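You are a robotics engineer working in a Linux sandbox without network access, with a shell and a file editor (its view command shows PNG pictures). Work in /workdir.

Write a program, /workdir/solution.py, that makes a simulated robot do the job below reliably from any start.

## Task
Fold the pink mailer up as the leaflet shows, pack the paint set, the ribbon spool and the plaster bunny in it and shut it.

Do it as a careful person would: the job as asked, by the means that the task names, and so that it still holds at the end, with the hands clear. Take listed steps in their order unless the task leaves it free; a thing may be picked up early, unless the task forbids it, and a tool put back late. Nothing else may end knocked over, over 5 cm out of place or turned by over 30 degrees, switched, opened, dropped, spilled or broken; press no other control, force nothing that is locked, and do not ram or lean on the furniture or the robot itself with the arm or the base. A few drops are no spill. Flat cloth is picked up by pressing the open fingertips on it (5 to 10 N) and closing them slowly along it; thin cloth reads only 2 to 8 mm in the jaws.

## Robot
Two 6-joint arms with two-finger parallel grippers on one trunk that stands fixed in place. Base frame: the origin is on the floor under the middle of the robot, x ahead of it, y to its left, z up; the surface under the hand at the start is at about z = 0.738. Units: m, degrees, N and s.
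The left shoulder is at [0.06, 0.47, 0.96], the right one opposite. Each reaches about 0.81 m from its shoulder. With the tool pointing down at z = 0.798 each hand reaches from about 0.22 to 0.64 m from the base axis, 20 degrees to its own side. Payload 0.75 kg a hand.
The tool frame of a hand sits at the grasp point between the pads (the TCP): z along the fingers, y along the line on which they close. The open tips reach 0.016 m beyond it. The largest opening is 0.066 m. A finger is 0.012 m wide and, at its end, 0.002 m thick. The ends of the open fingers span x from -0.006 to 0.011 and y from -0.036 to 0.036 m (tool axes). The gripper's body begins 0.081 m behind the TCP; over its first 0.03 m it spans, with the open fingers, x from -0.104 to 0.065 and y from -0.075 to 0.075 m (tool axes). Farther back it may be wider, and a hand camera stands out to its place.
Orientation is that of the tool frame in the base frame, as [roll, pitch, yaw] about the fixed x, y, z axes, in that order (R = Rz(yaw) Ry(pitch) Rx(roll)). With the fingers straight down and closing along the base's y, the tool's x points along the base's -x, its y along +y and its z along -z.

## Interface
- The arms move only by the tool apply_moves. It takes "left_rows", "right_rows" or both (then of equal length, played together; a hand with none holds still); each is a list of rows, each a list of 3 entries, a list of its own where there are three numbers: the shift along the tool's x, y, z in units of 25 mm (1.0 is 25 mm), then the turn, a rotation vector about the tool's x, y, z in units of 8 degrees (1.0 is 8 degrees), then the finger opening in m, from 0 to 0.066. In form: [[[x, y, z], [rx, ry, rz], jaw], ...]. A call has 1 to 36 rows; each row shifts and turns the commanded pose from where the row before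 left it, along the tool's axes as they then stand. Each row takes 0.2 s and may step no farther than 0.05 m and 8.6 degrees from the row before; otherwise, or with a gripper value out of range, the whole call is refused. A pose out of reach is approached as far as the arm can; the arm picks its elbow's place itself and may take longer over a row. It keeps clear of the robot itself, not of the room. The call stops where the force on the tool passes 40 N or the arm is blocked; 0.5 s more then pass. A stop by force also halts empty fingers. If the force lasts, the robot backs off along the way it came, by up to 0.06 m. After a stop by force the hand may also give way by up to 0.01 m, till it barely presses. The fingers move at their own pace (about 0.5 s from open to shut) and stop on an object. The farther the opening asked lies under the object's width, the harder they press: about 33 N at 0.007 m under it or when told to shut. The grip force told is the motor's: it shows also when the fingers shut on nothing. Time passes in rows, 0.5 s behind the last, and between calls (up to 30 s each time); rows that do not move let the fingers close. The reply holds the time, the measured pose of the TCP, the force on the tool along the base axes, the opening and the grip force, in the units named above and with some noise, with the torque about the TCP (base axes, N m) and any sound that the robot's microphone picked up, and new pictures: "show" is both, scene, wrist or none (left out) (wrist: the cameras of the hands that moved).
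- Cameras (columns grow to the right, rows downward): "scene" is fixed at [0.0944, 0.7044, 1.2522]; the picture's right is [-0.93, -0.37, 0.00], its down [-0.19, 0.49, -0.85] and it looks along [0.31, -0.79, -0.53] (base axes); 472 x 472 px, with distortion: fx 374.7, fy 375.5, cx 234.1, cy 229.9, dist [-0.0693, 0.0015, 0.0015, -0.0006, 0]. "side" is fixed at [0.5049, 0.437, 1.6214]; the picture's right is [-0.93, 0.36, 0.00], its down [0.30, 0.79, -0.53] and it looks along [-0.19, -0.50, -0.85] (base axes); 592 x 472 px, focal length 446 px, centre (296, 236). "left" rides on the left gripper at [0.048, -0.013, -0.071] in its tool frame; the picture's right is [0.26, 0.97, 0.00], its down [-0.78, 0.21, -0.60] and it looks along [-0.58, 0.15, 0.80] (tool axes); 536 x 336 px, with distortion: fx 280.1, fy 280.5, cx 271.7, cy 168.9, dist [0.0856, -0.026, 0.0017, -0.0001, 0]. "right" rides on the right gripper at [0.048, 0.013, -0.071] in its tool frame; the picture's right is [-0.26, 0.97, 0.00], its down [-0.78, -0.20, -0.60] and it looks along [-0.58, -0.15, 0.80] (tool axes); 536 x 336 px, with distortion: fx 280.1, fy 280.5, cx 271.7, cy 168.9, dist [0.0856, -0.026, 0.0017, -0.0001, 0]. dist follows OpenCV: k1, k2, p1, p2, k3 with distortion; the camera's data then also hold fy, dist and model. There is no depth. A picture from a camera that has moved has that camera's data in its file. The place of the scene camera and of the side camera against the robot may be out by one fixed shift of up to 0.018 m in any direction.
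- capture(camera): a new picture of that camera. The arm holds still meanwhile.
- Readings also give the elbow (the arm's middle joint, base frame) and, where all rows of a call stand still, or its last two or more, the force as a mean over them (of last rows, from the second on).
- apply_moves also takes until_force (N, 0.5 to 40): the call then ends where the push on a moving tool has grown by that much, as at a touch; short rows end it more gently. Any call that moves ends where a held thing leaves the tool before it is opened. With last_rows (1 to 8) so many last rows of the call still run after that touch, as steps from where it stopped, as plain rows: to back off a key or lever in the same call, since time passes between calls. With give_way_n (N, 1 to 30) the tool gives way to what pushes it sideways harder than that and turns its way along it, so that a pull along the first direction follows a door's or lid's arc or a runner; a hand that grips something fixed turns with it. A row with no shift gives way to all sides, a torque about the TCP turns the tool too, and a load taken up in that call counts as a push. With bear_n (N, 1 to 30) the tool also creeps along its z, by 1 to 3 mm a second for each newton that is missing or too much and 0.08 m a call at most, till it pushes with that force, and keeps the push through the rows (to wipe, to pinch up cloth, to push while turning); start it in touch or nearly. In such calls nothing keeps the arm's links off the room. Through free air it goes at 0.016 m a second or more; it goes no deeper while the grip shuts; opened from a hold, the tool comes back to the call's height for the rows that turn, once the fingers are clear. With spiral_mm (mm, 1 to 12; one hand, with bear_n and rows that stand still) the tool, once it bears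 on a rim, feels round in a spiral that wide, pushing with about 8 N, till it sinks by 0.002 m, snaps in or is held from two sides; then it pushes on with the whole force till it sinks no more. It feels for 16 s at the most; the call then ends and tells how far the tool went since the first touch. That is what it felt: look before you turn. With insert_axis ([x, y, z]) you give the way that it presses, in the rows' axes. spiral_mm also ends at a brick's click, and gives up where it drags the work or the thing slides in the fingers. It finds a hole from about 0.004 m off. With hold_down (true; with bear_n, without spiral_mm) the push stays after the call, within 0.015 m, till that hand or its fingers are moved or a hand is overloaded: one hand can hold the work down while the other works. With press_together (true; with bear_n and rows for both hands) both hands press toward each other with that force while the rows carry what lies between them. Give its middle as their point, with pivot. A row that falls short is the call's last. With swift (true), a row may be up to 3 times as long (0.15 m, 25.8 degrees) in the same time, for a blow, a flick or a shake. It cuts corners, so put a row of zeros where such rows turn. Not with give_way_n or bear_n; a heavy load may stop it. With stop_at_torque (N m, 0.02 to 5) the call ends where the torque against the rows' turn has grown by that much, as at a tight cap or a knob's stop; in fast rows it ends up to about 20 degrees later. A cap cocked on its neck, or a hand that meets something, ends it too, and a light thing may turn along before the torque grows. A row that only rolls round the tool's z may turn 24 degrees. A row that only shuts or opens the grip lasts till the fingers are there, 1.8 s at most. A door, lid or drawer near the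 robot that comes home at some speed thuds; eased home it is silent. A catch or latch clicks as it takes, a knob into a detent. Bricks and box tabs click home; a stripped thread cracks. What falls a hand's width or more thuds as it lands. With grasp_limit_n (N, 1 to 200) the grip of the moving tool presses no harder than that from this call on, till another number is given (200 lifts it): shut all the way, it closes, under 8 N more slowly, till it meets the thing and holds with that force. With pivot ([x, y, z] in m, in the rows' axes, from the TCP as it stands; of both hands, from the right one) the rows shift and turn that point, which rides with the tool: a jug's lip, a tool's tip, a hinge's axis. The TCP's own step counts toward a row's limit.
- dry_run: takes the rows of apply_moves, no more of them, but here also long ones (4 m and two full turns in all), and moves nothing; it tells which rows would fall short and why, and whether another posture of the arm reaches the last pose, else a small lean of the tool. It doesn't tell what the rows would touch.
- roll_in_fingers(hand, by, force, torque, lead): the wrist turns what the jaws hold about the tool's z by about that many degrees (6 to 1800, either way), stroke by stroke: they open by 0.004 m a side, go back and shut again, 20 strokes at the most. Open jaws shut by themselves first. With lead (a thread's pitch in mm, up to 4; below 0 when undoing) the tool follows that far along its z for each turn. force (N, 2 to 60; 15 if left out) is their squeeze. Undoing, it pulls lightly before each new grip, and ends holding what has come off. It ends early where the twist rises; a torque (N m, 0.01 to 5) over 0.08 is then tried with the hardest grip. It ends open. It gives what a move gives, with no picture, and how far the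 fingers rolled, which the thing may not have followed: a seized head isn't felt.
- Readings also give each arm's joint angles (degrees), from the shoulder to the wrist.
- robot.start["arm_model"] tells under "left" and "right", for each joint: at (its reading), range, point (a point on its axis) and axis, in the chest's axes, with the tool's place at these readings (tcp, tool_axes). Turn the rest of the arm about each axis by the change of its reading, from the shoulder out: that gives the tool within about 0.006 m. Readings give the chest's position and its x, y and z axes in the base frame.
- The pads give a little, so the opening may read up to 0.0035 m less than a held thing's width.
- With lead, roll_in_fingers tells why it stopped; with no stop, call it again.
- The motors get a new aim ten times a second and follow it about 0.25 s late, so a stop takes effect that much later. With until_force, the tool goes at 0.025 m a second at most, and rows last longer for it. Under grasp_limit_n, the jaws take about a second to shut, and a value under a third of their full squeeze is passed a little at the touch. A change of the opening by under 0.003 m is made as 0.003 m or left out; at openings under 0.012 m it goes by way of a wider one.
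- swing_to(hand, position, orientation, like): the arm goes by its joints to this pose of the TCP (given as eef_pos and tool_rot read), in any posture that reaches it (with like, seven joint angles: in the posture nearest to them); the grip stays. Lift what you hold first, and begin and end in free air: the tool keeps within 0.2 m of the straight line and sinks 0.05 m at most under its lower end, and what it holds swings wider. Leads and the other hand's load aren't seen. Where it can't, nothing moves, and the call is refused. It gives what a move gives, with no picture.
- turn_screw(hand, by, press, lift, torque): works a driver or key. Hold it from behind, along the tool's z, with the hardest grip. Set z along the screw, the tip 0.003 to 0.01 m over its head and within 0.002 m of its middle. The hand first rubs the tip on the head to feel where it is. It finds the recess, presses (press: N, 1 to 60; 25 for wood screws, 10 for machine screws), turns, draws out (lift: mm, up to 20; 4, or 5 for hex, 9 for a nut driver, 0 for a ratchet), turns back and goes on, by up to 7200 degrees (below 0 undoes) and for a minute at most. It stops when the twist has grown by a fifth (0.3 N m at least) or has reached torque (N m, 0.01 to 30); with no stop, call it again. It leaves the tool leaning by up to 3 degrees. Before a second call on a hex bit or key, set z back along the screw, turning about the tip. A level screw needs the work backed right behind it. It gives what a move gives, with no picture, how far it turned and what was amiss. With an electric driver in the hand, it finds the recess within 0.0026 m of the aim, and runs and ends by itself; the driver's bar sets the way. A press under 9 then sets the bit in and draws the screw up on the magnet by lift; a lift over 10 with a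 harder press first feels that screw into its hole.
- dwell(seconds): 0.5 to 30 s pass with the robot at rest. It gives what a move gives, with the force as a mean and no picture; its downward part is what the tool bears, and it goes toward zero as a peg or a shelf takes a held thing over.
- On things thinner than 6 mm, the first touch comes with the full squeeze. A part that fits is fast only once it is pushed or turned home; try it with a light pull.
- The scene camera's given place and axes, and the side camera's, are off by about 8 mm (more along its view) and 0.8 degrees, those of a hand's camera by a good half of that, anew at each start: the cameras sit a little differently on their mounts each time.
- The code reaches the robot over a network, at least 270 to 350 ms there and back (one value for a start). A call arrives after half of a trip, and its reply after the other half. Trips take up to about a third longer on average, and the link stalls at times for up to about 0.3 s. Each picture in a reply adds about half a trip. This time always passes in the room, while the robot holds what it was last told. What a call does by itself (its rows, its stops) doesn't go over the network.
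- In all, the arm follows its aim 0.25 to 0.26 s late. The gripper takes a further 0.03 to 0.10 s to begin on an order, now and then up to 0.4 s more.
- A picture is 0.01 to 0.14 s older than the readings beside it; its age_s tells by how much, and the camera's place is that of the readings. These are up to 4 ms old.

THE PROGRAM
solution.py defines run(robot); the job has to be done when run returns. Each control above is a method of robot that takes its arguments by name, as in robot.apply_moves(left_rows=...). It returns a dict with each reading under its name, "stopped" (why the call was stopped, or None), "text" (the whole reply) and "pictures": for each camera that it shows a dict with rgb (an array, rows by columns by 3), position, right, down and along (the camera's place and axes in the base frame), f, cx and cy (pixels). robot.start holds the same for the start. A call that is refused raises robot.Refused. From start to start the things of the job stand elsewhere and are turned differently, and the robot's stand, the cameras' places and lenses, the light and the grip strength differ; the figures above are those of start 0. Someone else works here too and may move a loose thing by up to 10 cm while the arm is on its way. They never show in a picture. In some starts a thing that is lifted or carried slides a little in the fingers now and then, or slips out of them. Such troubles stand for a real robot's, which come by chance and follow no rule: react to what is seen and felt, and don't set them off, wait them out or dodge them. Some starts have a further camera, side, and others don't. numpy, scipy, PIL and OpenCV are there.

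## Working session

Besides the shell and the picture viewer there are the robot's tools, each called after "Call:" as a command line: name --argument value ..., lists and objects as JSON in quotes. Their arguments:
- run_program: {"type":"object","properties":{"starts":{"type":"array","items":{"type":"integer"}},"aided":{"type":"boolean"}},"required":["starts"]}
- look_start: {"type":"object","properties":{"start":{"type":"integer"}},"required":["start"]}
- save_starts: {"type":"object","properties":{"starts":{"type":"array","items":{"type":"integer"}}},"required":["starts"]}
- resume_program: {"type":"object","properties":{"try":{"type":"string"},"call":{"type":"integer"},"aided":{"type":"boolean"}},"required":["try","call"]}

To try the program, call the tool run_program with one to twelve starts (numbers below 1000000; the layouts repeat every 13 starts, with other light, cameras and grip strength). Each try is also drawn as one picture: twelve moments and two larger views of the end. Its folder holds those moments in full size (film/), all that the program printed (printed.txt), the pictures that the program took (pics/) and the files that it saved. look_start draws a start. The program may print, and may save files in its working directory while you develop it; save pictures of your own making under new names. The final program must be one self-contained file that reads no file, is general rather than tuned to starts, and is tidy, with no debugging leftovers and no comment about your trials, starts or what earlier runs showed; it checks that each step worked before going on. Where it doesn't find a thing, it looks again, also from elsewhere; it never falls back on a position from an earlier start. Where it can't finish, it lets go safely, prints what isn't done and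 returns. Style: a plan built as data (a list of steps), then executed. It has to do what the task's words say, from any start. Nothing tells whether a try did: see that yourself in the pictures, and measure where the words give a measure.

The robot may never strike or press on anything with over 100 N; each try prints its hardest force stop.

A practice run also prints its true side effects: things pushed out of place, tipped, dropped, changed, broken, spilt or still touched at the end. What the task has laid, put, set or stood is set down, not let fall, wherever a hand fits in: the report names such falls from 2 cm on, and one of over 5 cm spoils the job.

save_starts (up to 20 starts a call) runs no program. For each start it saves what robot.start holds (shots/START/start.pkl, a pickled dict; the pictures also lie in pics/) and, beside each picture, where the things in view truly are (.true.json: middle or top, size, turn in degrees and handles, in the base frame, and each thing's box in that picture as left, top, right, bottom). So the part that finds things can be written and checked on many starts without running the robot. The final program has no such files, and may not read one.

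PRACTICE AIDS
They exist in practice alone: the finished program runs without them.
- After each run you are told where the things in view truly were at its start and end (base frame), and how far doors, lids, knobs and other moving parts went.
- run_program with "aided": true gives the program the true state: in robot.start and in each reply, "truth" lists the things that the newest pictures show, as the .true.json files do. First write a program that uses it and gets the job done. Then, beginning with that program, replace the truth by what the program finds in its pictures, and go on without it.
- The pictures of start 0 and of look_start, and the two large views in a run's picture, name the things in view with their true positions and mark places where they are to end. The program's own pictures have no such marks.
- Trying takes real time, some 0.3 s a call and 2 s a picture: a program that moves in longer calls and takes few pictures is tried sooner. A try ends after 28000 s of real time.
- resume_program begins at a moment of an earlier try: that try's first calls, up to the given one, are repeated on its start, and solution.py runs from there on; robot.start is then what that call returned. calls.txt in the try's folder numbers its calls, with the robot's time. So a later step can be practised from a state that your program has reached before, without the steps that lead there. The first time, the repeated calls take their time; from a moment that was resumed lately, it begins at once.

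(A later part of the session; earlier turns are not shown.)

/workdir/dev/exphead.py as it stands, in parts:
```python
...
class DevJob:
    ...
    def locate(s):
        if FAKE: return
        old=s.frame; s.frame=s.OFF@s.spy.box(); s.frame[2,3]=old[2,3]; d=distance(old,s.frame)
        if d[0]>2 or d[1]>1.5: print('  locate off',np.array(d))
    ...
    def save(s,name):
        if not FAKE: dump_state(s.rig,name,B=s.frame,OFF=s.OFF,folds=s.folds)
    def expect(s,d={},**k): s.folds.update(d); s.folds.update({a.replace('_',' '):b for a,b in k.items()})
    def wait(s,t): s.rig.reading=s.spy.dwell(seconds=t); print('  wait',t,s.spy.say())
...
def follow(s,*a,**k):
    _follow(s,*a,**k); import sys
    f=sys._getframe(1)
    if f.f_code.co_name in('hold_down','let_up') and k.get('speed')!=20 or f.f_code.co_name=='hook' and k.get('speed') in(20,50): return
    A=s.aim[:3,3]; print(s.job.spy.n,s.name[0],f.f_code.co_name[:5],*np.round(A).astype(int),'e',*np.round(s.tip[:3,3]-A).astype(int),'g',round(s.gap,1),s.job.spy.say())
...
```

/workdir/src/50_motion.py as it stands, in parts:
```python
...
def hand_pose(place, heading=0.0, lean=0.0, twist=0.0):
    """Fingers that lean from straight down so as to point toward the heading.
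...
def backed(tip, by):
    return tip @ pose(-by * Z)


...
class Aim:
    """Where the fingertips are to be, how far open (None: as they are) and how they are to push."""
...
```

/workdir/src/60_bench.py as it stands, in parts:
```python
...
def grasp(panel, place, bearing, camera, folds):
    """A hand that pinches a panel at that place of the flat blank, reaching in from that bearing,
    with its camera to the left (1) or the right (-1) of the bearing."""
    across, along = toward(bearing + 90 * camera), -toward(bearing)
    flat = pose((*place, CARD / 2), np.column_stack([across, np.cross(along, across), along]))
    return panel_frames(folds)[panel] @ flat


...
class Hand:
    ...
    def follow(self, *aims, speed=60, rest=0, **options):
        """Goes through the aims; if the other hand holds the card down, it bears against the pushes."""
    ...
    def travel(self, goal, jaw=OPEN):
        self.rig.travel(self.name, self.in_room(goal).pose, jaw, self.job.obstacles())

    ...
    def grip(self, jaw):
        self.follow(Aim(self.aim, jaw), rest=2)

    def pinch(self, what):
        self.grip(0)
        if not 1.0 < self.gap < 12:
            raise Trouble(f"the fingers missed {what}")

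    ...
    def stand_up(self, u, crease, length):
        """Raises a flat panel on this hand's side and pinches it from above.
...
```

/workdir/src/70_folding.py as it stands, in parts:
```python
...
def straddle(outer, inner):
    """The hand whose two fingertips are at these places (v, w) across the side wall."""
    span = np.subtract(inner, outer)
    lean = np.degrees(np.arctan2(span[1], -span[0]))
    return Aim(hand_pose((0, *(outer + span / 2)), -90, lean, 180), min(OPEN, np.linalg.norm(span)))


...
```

Call:
resume_program --try "038_start9" --call 203 --aided true

```text
start 9: the program ran to its end; ended at 554 s after 19 calls; force stops 0; side effects: kit box front is still touched; kit box left side is still touched; kit box left inner is still touched; picture: runs/039_start9/film.png
truly, at the start (base frame, m): pink mailer middle [0.335, -0.019, 0.742], turned -77.0 degrees; paint set middle [0.558, -0.388, 0.757], turned -171.0 degrees; pink mailer inside top [0.339, -0.018, 0.744], turned -77.0 degrees; ribbon spool middle [0.55, -0.318, 0.756], turned -174.0 degrees; plaster bunny middle [0.566, -0.468, 0.776], turned -84.0 degrees; pink mailer back wall middle [0.426, 0.001, 0.742], turned to -0.0 degrees (shut 90.0, open 0.0); pink mailer left outer wall middle [0.307, 0.106, 0.742], turned to -0.0 degrees (shut 90.0, open 0.0); pink mailer left back ear middle [0.4, 0.114, 0.742], turned to 0.0 degrees (shut 90.0, open 0.0); pink mailer front wall middle [0.244, -0.04, 0.742], turned to 0.0 degrees (shut 90.0, open 0.0); pink mailer left wall top middle [0.299, 0.143, 0.742], turned to 0.0 degrees (shut 90.0, open 0.0); pink mailer left front ear middle [0.22, 0.074, 0.742], turned to -0.0 degrees (shut 90.0, open 0.0);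 pink mailer right outer wall middle [0.363, -0.144, 0.742], turned to -0.0 degrees (shut 90.0, open 0.0); pink mailer right back ear middle [0.45, -0.113, 0.742], turned to 0.0 degrees (shut 90.0, open 0.0); pink mailer lid middle [0.516, 0.021, 0.742], turned to -0.0 degrees (shut 90.0, open 0.0); pink mailer left inner wall middle [0.291, 0.179, 0.742], turned to 0.0 degrees (shut 90.0, open 0.0); pink mailer right front ear middle [0.27, -0.153, 0.742], turned to -0.0 degrees (shut 90.0, open 0.0)
truly, at the end (base frame, m): pink mailer middle [0.387, -0.002, 0.742], turned -90.0 degrees; paint set middle [0.558, -0.388, 0.757], turned -171.0 degrees; pink mailer inside top [0.391, -0.002, 0.744], turned -90.0 degrees; ribbon spool middle [0.55, -0.318, 0.756], turned -174.0 degrees; plaster bunny middle [0.566, -0.468, 0.776], turned -84.0 degrees; pink mailer left wall top middle [0.386, 0.104, 0.814], turned to -0.7 degrees (shut 90.0, open 0.0); pink mailer left outer wall middle [0.386, 0.097, 0.777], turned to 80.5 degrees (shut 90.0, open 0.0); pink mailer left inner wall middle [0.386, 0.101, 0.851], turned to 14.8 degrees (shut 90.0, open 0.0); pink mailer left back ear middle [0.425, 0.09, 0.78], turned to 87.1 degrees (shut 90.0, open 0.0); pink mailer left front ear middle [0.352, 0.089, 0.777], turned to 88.5 degrees (shut 90.0, open 0.0); pink mailer front wall middle [0.326, -0.002, 0.777], turned to 87.3 degrees (shut 90.0, open 0.0); pink mailer right back ear middle [0.427, -0.093, 0.78], turned to 87.3 degrees (shut 90.0, open 0.0); pink mailer right outer wall middle [0.388, -0.13, 0.743], turned to 0.1 degrees (shut 90.0, open 0.0); pink mailer back wall middle [0.452, -0.001, 0.777], turned to 78.9 degrees (shut 90.0, open 0.0); pink mailer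 left lid wing middle [0.514, 0.106, 0.823], turned to -11.8 degrees (shut 90.0, open 0.0); pink mailer lid middle [0.514, -0.001, 0.828], turned to -61.1 degrees (shut 90.0, open 0.0)
truly, parts that move: pink mailer back wall turns from 90 (shut) to 0 (open) degrees: -0 at the start, -0 to 80.2 on the way, 78.9 at the end; pink mailer left outer wall turns from 90 (shut) to 0 (open) degrees: -0 at the start, -0 to 90.4 on the way, 80.5 at the end; pink mailer left back ear turns from 90 (shut) to 0 (open) degrees: 0 at the start, 0 to 90.2 on the way, 87.1 at the end; pink mailer front wall turns from 90 (shut) to 0 (open) degrees: 0 at the start, 0 to 88.2 on the way, 87.3 at the end; pink mailer left wall top turns from 90 (shut) to 0 (open) degrees: 0 at the start, -11.4 to 16.3 on the way, -0.7 at the end; pink mailer left front ear turns from 90 (shut) to 0 (open) degrees: -0 at the start, -0 to 90.9 on the way, 88.5 at the end; pink mailer right outer wall turns from 90 (shut) to 0 (open) degrees: -0 at the start, -0 to 0.2 on the way, 0.1 at the end; pink mailer right back ear turns from 90 (shut) to 0 (open) degrees: 0 at the start, 0 to 87.4 on the way, 87.3 at the end
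```

```bash
cd /workdir && ./out 260
```

```text
/workdir/runs/039_start9/
205 l body 0 87 77 e 4 8 0 g 66.2 @384,0,1 BW79 FW88 LBE87 LFE88 LIW58 LLW-12 LOW65 LWT-11 L-62 RBE87 RFE86 RLW-13 TF-1
206 l body 0 77 78 e 4 3 -1 g 46.4 LBE89 LFE89 LIW1 LOW86 LWT-3
207 l body 0 80 72 e 4 3 0 g 35.2 LIW0 LOW87 LWT-4
208 l body 0 82 68 e 4 3 0 g 26.6 LIW3
209 l body 0 84 65 e 3 3 -1 g 23.7 LIW11 LOW86 LWT-1
210 l body 0 84 62 e 2 2 -2 g 23.4 LIW15 LOW87
211 l body 0 84 57 e 1 2 -1 g 23.7 
212 l body 0 86 52 e 1 0 3 g 19.8 LIW13 LOW89 LWT-3
213 l body 0 87 50 e 1 -1 5 g 15.4 LBE90 LFE90 LIW11 LOW90 LWT-4
214 l grip 0 88 50 e 5 3 5 g 1.9 @387,-2,0 FW87 LFE91 LIW10
215 l grip 0 88 50 e 4 3 5 g 14.1 LBE88 LFE89 LIW15 LOW85 LWT-1
216 l grip 0 88 50 e 5 4 5 g 8.6 LBE89 LIW14 LOW87 LWT-2
217 l body 0 90 46 e 5 0 8 g 9.0 LIW13 LOW88
[4.3, -3.8, 13.7] 2.0
218 l body 0 90 42 e 5 0 12 g 9.6 LIW15 LWT-3
[-3.2, 4.4, 26.1] 3.3
219 l body 0 90 38 e 6 -2 16 g 9.9 LIW16 LOW89 LWT-6
[-11.1, 11.0, 33.5] 3.5
220 l body 6 88 54 e 0 0 0 g 9.0 LBE90 LFE90 LIW13 LOW90 LWT-5
221 l grip 6 88 54 e 0 0 0 g 30.1 LBE87 LFE88 LIW15 LOW80 LWT-1
  wait 1 
```

```bash
cd /workdir && cat > dev/exp.py <<'E'
STATE='038_start9/state_side.pkl'
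def body(job):
    job.locate(); hand=job.left
    start = straddle((200, 44), (168, 76))
    hand.travel(start.pose,45)
    hand.follow(start, straddle((167, 44), (135, 76)), straddle((136, 54), (104, 86)), straddle((113, 54), (81, 86)))
    for inner in ((60,80),(56,65),(58,50),(66,38),(76,31),(83,29)):
        hand.follow(straddle((96, min(54, inner[1])), inner), speed=20)
    job.save('sq')
    hand.grip(8)
    for w,f in ((29,5),(26,9),(23,13),(20,17)):
        hand.follow(Aim(hand_pose((0,90,w),twist=180),push=-f*Z),speed=10); print(job.rig.reading['left_contact_force'],job.rig.reading['left_grasp_force'])
        if job.rig.reading['left_contact_force'][2]>26: break
    hand.grip(0)
    hand.follow(hand.tip); hand.grip(30); job.wait(1)
E
./mk 2>&1 | cut -c1-200 | grep -v straddle
```

```text
VET _follow(s,*a,**k); import sys | l:LIW.rail=2@1 /2
VET _follow(s,*a,**k); import sys | l:LIW.rail=-1@1 /2
VET _follow(s,*a,**k); import sys | l:LIW.rail=-4@1 /2
calls 17 ok
```

Call:
resume_program --try "038_start9" --call 203 --aided true

```text
start 9: the program ran to its end; ended at 551 s after 17 calls; force stops 0; side effects: kit box front is still touched; kit box left inner is still touched; picture: runs/040_start9/film.png
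truly, at the start (base frame, m): pink mailer middle [0.335, -0.019, 0.742], turned -77.0 degrees; paint set middle [0.558, -0.388, 0.757], turned -171.0 degrees; pink mailer inside top [0.339, -0.018, 0.744], turned -77.0 degrees; ribbon spool middle [0.55, -0.318, 0.756], turned -174.0 degrees; plaster bunny middle [0.566, -0.468, 0.776], turned -84.0 degrees; pink mailer back wall middle [0.426, 0.001, 0.742], turned to -0.0 degrees (shut 90.0, open 0.0); pink mailer left outer wall middle [0.307, 0.106, 0.742], turned to -0.0 degrees (shut 90.0, open 0.0); pink mailer left back ear middle [0.4, 0.114, 0.742], turned to 0.0 degrees (shut 90.0, open 0.0); pink mailer front wall middle [0.244, -0.04, 0.742], turned to 0.0 degrees (shut 90.0, open 0.0); pink mailer left wall top middle [0.299, 0.143, 0.742], turned to 0.0 degrees (shut 90.0, open 0.0); pink mailer left front ear middle [0.22, 0.074, 0.742], turned to -0.0 degrees (shut 90.0, open 0.0); pink mailer right outer wall middle [0.363, -0.144, 0.742], turned to -0.0 degrees (shut 90.0, open 0.0); pink mailer right back ear middle [0.45, -0.113, 0.742], turned to 0.0 degrees (shut 90.0, open 0.0); pink mailer lid middle [0.516, 0.021, 0.742], turned to -0.0 degrees (shut 90.0, open 0.0); pink mailer left inner wall middle [0.291, 0.179, 0.742], turned to 0.0 degrees (shut 90.0, open 0.0); pink mailer right front ear middle [0.27, -0.153, 0.742], turned to -0.0 degrees (shut 90.0, open 0.0)
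truly, at the end (base frame, m): pink mailer middle [0.382, 0.003, 0.742], turned -87.0 degrees; paint set middle [0.558, -0.388, 0.757], turned -171.0 degrees; pink mailer inside top [0.386, 0.003, 0.744], turned -87.0 degrees; ribbon spool middle [0.55, -0.318, 0.756], turned -174.0 degrees; plaster bunny middle [0.566, -0.468, 0.776], turned -84.0 degrees; pink mailer left outer wall middle [0.377, 0.096, 0.777], turned to 90.0 degrees (shut 90.0, open 0.0); pink mailer left inner wall middle [0.378, 0.085, 0.782], turned to 117.2 degrees (shut 90.0, open 0.0); pink mailer left back ear middle [0.415, 0.095, 0.779], turned to 89.6 degrees (shut 90.0, open 0.0); pink mailer left front ear middle [0.344, 0.091, 0.777], turned to 89.6 degrees (shut 90.0, open 0.0); pink mailer left wall top middle [0.377, 0.093, 0.814], turned to 52.7 degrees (shut 90.0, open 0.0); pink mailer right front ear middle [0.352, -0.09, 0.777], turned to 86.3 degrees (shut 90.0, open 0.0); pink mailer front wall middle [0.321, 0.0, 0.777], turned to 87.7 degrees (shut 90.0, open 0.0); pink mailer right back ear middle [0.424, -0.086, 0.779], turned to 87.3 degrees (shut 90.0, open 0.0); pink mailer back wall middle [0.446, 0.006, 0.777], turned to 81.6 degrees (shut 90.0, open 0.0); pink mailer right outer wall middle [0.388, -0.125, 0.743], turned to 0.2 degrees (shut 90.0, open 0.0); pink mailer left lid wing middle [0.501, 0.116, 0.826], turned to -11.8 degrees (shut 90.0, open 0.0)
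truly, parts that move: pink mailer back wall turns from 90 (shut) to 0 (open) degrees: -0 at the start, -0 to 81.6 on the way, 81.6 at the end; pink mailer left outer wall turns from 90 (shut) to 0 (open) degrees: -0 at the start, -0 to 90.4 on the way, 90 at the end; pink mailer left back ear turns from 90 (shut) to 0 (open) degrees: 0 at the start, 0 to 90 on the way, 89.6 at the end; pink mailer front wall turns from 90 (shut) to 0 (open) degrees: 0 at the start, 0 to 87.8 on the way, 87.7 at the end; pink mailer left wall top turns from 90 (shut) to 0 (open) degrees: 0 at the start, 0 to 60.1 on the way, 52.7 at the end; pink mailer left front ear turns from 90 (shut) to 0 (open) degrees: -0 at the start, -0 to 90.1 on the way, 89.6 at the end; pink mailer right outer wall turns from 90 (shut) to 0 (open) degrees: -0 at the start, -0 to 0.2 on the way, 0.2 at the end; pink mailer right back ear turns from 90 (shut) to 0 (open) degrees: 0 at the start, 0 to 87.4 on the way, 87.3 at the end
```

```bash
cd /workdir && ./out 260
```

```text
/workdir/runs/040_start9/
205 l body 0 97 70 e 1 3 0 g 45.1 @383,1,2 BW79 FW88 LBE89 LFE89 LIW60 LLW-12 LOW87 LWT6 L-62 RBE87 RFE86 RLW-13 TF-1
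206 l body 0 78 67 e 3 2 -1 g 45.1 LBE90 LFE90 LIW77 LOW90 LWT10
207 l body 0 76 59 e 2 0 2 g 42.2 LIW96 LWT12
208 l body 0 77 50 e 1 -1 0 g 39.4 LIW115 LWT13
209 l body 0 81 38 e 3 -1 5 g 29.1 LIW129 LWT16
210 l body 0 86 31 e 3 -2 7 g 21.1 BW80 LIW125 LWT33
211 l body 0 90 29 e 3 -3 7 g 15.7 @383,0,2 LIW124 LWT43
== state sq at call 211
212 l grip 0 90 29 e 3 -1 7 g 11.8 LWT50
213 l body 0 90 29 e 3 -1 7 g 11.2 LIW123 LWT51
[3.5, -4.3, 8.6] 13.8
214 l body 0 90 26 e 3 -1 7 g 10.2 BW81 LWT54
[0.9, 0.2, 18.5] 11.6
215 l body 0 90 23 e 3 0 0 g 9.3 @383,1,2 LIW121 LWT58
[3.3, -3.8, 15.1] 8.6
216 l body 0 90 20 e -3 2 -12 g 9.0 @382,2,3 LIW120 LWT60
[3.9, -6.9, 7.5] 3.8
217 l grip 0 90 20 e -3 3 -12 g 8.3 @382,3,3 BW82
218 l body -3 93 8 e 0 0 0 g 8.3 
219 l grip -3 93 8 e 0 0 0 g 30.4 LIW117 LWT53
  wait 1 
```

```bash
cd /workdir
cat > dev/exp.py <<'E'
STATE='037_start9/state_held.pkl'
def body(job):
    job.locate(); hand=job.left
    hand.stand_up(0, 165, 72.2); job.save('up')
    def G(o,a,b,r=12): return grasp("left inner wall",(0,169+r),90,1,{"left outer wall":o,"left wall top":a,"left inner wall":b})
    hand.grip(14); hand.follow(G(0,10,80)); hand.pinch('x')
    for a,b,f in ((20,80,3),(40,60,6),(60,45,9),(80,30,10),(100,15,10)):
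        hand.follow(Aim(G(2,a,b),push=-f*Y),speed=20,rest=3)
    hand.follow(G(25,70,25),G(50,60,15),G(72,45,5),rest=10); hand.follow(G(40,55,15)); hand.grip(30)
    job.expect(left_outer_wall=38,left_wall_top=50,left_inner_wall=15)
    hand.follow(backed(hand.aim,75)); job.save('side')
    start = straddle((200, 44), (168, 76))
    hand.travel(start.pose,45)
    hand.follow(start, straddle((163, 42), (131, 74)), straddle((134, 50), (102, 82)), straddle((113, 52), (81, 82)))
    for inner in ((60,77),(56,62),(58,48),(66,36),(76,30),(83,28)):
        hand.follow(straddle((96, min(54, inner[1])), inner), speed=20)
    hand.grip(0)
    hand.follow(hand.tip); hand.grip(50); job.wait(1)
E
python3 - <<'E'
p='/workdir/dev/exphead.py'; s=open(p).read()
s=s.replace("f.f_code.co_name=='hook' and k.get('speed') in(20,50)","f.f_code.co_name=='stand_up' and k.get('speed') not in(25,40)")
open(p,'w').write(s)
E
./mk 2>&1 | cut -c1-200 | grep -v LIW.rail
```

```text
calls 36 ok
```

Call:
resume_program --try "037_start9" --call 184 --aided true

```text
start 9: the program ran to its end; ended at 552 s after 37 calls; force stops 0; side effects: kit box front is still touched; kit box left inner is still touched; picture: runs/041_start9/film.png
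truly, at the start (base frame, m): pink mailer middle [0.335, -0.019, 0.742], turned -77.0 degrees; paint set middle [0.558, -0.388, 0.757], turned -171.0 degrees; pink mailer inside top [0.339, -0.018, 0.744], turned -77.0 degrees; ribbon spool middle [0.55, -0.318, 0.756], turned -174.0 degrees; plaster bunny middle [0.566, -0.468, 0.776], turned -84.0 degrees; pink mailer back wall middle [0.426, 0.001, 0.742], turned to -0.0 degrees (shut 90.0, open 0.0); pink mailer left outer wall middle [0.307, 0.106, 0.742], turned to -0.0 degrees (shut 90.0, open 0.0); pink mailer left back ear middle [0.4, 0.114, 0.742], turned to 0.0 degrees (shut 90.0, open 0.0); pink mailer front wall middle [0.244, -0.04, 0.742], turned to 0.0 degrees (shut 90.0, open 0.0); pink mailer left wall top middle [0.299, 0.143, 0.742], turned to 0.0 degrees (shut 90.0, open 0.0); pink mailer left front ear middle [0.22, 0.074, 0.742], turned to -0.0 degrees (shut 90.0, open 0.0); pink mailer right outer wall middle [0.363, -0.144, 0.742], turned to -0.0 degrees (shut 90.0, open 0.0); pink mailer right back ear middle [0.45, -0.113, 0.742], turned to 0.0 degrees (shut 90.0, open 0.0); pink mailer lid middle [0.516, 0.021, 0.742], turned to -0.0 degrees (shut 90.0, open 0.0); pink mailer left inner wall middle [0.291, 0.179, 0.742], turned to 0.0 degrees (shut 90.0, open 0.0); pink mailer right front ear middle [0.27, -0.153, 0.742], turned to -0.0 degrees (shut 90.0, open 0.0)
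truly, at the end (base frame, m): pink mailer middle [0.385, -0.001, 0.742], turned -88.0 degrees; paint set middle [0.558, -0.388, 0.757], turned -171.0 degrees; pink mailer inside top [0.389, -0.001, 0.744], turned -88.0 degrees; ribbon spool middle [0.55, -0.318, 0.756], turned -174.0 degrees; plaster bunny middle [0.566, -0.468, 0.776], turned -84.0 degrees; pink mailer left inner wall middle [0.383, 0.07, 0.79], turned to 108.7 degrees (shut 90.0, open 0.0); pink mailer left outer wall middle [0.382, 0.093, 0.777], turned to 88.5 degrees (shut 90.0, open 0.0); pink mailer left wall top middle [0.382, 0.092, 0.814], turned to 35.6 degrees (shut 90.0, open 0.0); pink mailer left front ear middle [0.348, 0.088, 0.776], turned to 89.4 degrees (shut 90.0, open 0.0); pink mailer left back ear middle [0.42, 0.091, 0.78], turned to 89.2 degrees (shut 90.0, open 0.0); pink mailer right front ear middle [0.354, -0.093, 0.776], turned to 86.3 degrees (shut 90.0, open 0.0); pink mailer front wall middle [0.325, -0.003, 0.777], turned to 88.2 degrees (shut 90.0, open 0.0); pink mailer right back ear middle [0.426, -0.091, 0.78], turned to 87.3 degrees (shut 90.0, open 0.0); pink mailer back wall middle [0.449, 0.001, 0.777], turned to 80.5 degrees (shut 90.0, open 0.0); pink mailer right outer wall middle [0.389, -0.129, 0.743], turned to 0.1 degrees (shut 90.0, open 0.0); pink mailer left lid wing middle [0.508, 0.11, 0.825], turned to -11.8 degrees (shut 90.0, open 0.0)
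truly, parts that move: pink mailer back wall turns from 90 (shut) to 0 (open) degrees: -0 at the start, -0 to 80.5 on the way, 80.5 at the end; pink mailer left outer wall turns from 90 (shut) to 0 (open) degrees: -0 at the start, -0 to 90.4 on the way, 88.5 at the end; pink mailer left back ear turns from 90 (shut) to 0 (open) degrees: 0 at the start, 0 to 90 on the way, 89.2 at the end; pink mailer front wall turns from 90 (shut) to 0 (open) degrees: 0 at the start, 0 to 89.5 on the way, 88.2 at the end; pink mailer left wall top turns from 90 (shut) to 0 (open) degrees: 0 at the start, 0 to 50.3 on the way, 35.6 at the end; pink mailer left front ear turns from 90 (shut) to 0 (open) degrees: -0 at the start, -0 to 90.1 on the way, 89.4 at the end; pink mailer right outer wall turns from 90 (shut) to 0 (open) degrees: -0 at the start, -0 to 0.2 on the way, 0.1 at the end; pink mailer right back ear turns from 90 (shut) to 0 (open) degrees: 0 at the start, 0 to 87.4 on the way, 87.3 at the end
```

```bash
cd /workdir && ./out 260
```

```text
/workdir/runs/041_start9/
194 l stand 0 185 59 e 3 -3 1 g 54.7 @382,1,2 BW80 FW88 LBE87 LFE87 LIW39 LLW-12 LWT15 L-62 RBE87 RFE86 RLW-13 TF-1
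196 l stand 0 165 42 e 1 3 -2 g 15.0 @383,0,2 LIW63 LOW5 LWT14
197 l grip 0 165 42 e 1 3 -2 g 2.2 LIW70 LOW4 LWT16
== state up at call 197
198 l grip 0 165 42 e 0 4 -3 g 14.1 LIW65 LWT12
199 l body 0 169 15 e 1 2 -1 g 14.4 LIW64 LOW2
200 l grip 0 169 15 e 0 0 -1 g 1.9 @383,1,2 LIW72 LWT14
201 l body 0 166 18 e 0 1 -2 g 1.9 LIW83 LOW4
202 l body 0 165 20 e 1 1 -2 g 1.9 @383,0,2 LIW82 LOW7
203 l body 0 162 21 e 3 1 -4 g 1.9 @384,-1,1 FW89 LIW87 LOW6 LWT15
204 l body 0 159 22 e 5 3 -5 g 2.2 @385,-2,1 LIW91 LWT16
205 l body 0 155 21 e 6 5 -5 g 2.2 @385,-3,1 FW90 LIW96 LOW5 LWT17
206 l body 0 105 83 e 3 3 -4 g 1.9 @385,-2,1 FW89 LFE88 LIW45 LOW72 LWT6
207 l body 0 141 64 e 2 0 -1 g 1.9 @385,-2,2 LIW59 LOW45
208 l grip 0 141 64 e 2 0 -2 g 30.1 @385,-1,2 BW79 FW88 LIW55 LOW37
209 l body 0 116 134 e -1 -1 -4 g 30.1 LIW53 LOW36
== state side at call 209
211 l body 0 97 67 e 1 1 -1 g 43.2 LBE89 LFE89 LIW69 LOW88 LWT9
212 l body 0 78 66 e 2 2 0 g 43.2 LBE90 LFE90 LIW81 LOW90 LWT12
213 l body 0 76 58 e 1 0 0 g 40.3 LIW101 LWT15
214 l body 0 77 48 e 0 -1 0 g 37.1 LBE89 LFE89 LIW120 LOW89 LWT14
215 l body 0 81 36 e 1 -4 3 g 30.1 LBE90 LFE90 LIW128 LOW90 LWT18
216 l body 0 86 30 e 1 -5 8 g 22.7 LIW127 LWT29
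217 l body 0 90 28 e 1 -6 9 g 16.6 BW80 LIW124 LWT41
218 l grip 0 89 28 e 1 -4 9 g 12.2 LWT48
219 l body 1 86 37 e 0 0 0 g 10.9 LWT50
220 l grip 1 86 37 e 0 -2 1 g 49.6 LBE89 LFE89 LIW109 LOW88 LWT36
  wait 1 
```

```bash
cd /workdir && ls && ls src dev && wc -l src/* dev/*.py
```

```text
dev
mk
out
pics
runs
shots
solution.py
src
start0
tmp
dev:
blank0.py
design.py
devkit.py
exp.py
exp1.py
exp_back.py
exp_back2.py
exphead.py
fake.py
kin0.py
lib0.py
old70.py
vis0.py

src:
10_geometry.py
20_pictures.py
30_mailer.py
40_calibration.py
45_clearance.py
50_motion.py
60_bench.py
70_folding.py
  149 src/10_geometry.py
   87 src/20_pictures.py
   71 src/30_mailer.py
  180 src/40_calibration.py
   41 src/45_clearance.py
  232 src/50_motion.py
  157 src/60_bench.py
  147 src/70_folding.py
   52 dev/blank0.py
   53 dev/design.py
   40 dev/devkit.py
   18 dev/exp.py
   42 dev/exp1.py
   20 dev/exp_back.py
   17 dev/exp_back2.py
   27 dev/exphead.py
   41 dev/fake.py
   31 dev/kin0.py
   36 dev/lib0.py
   97 dev/old70.py
   20 dev/vis0.py
 1558 total
```

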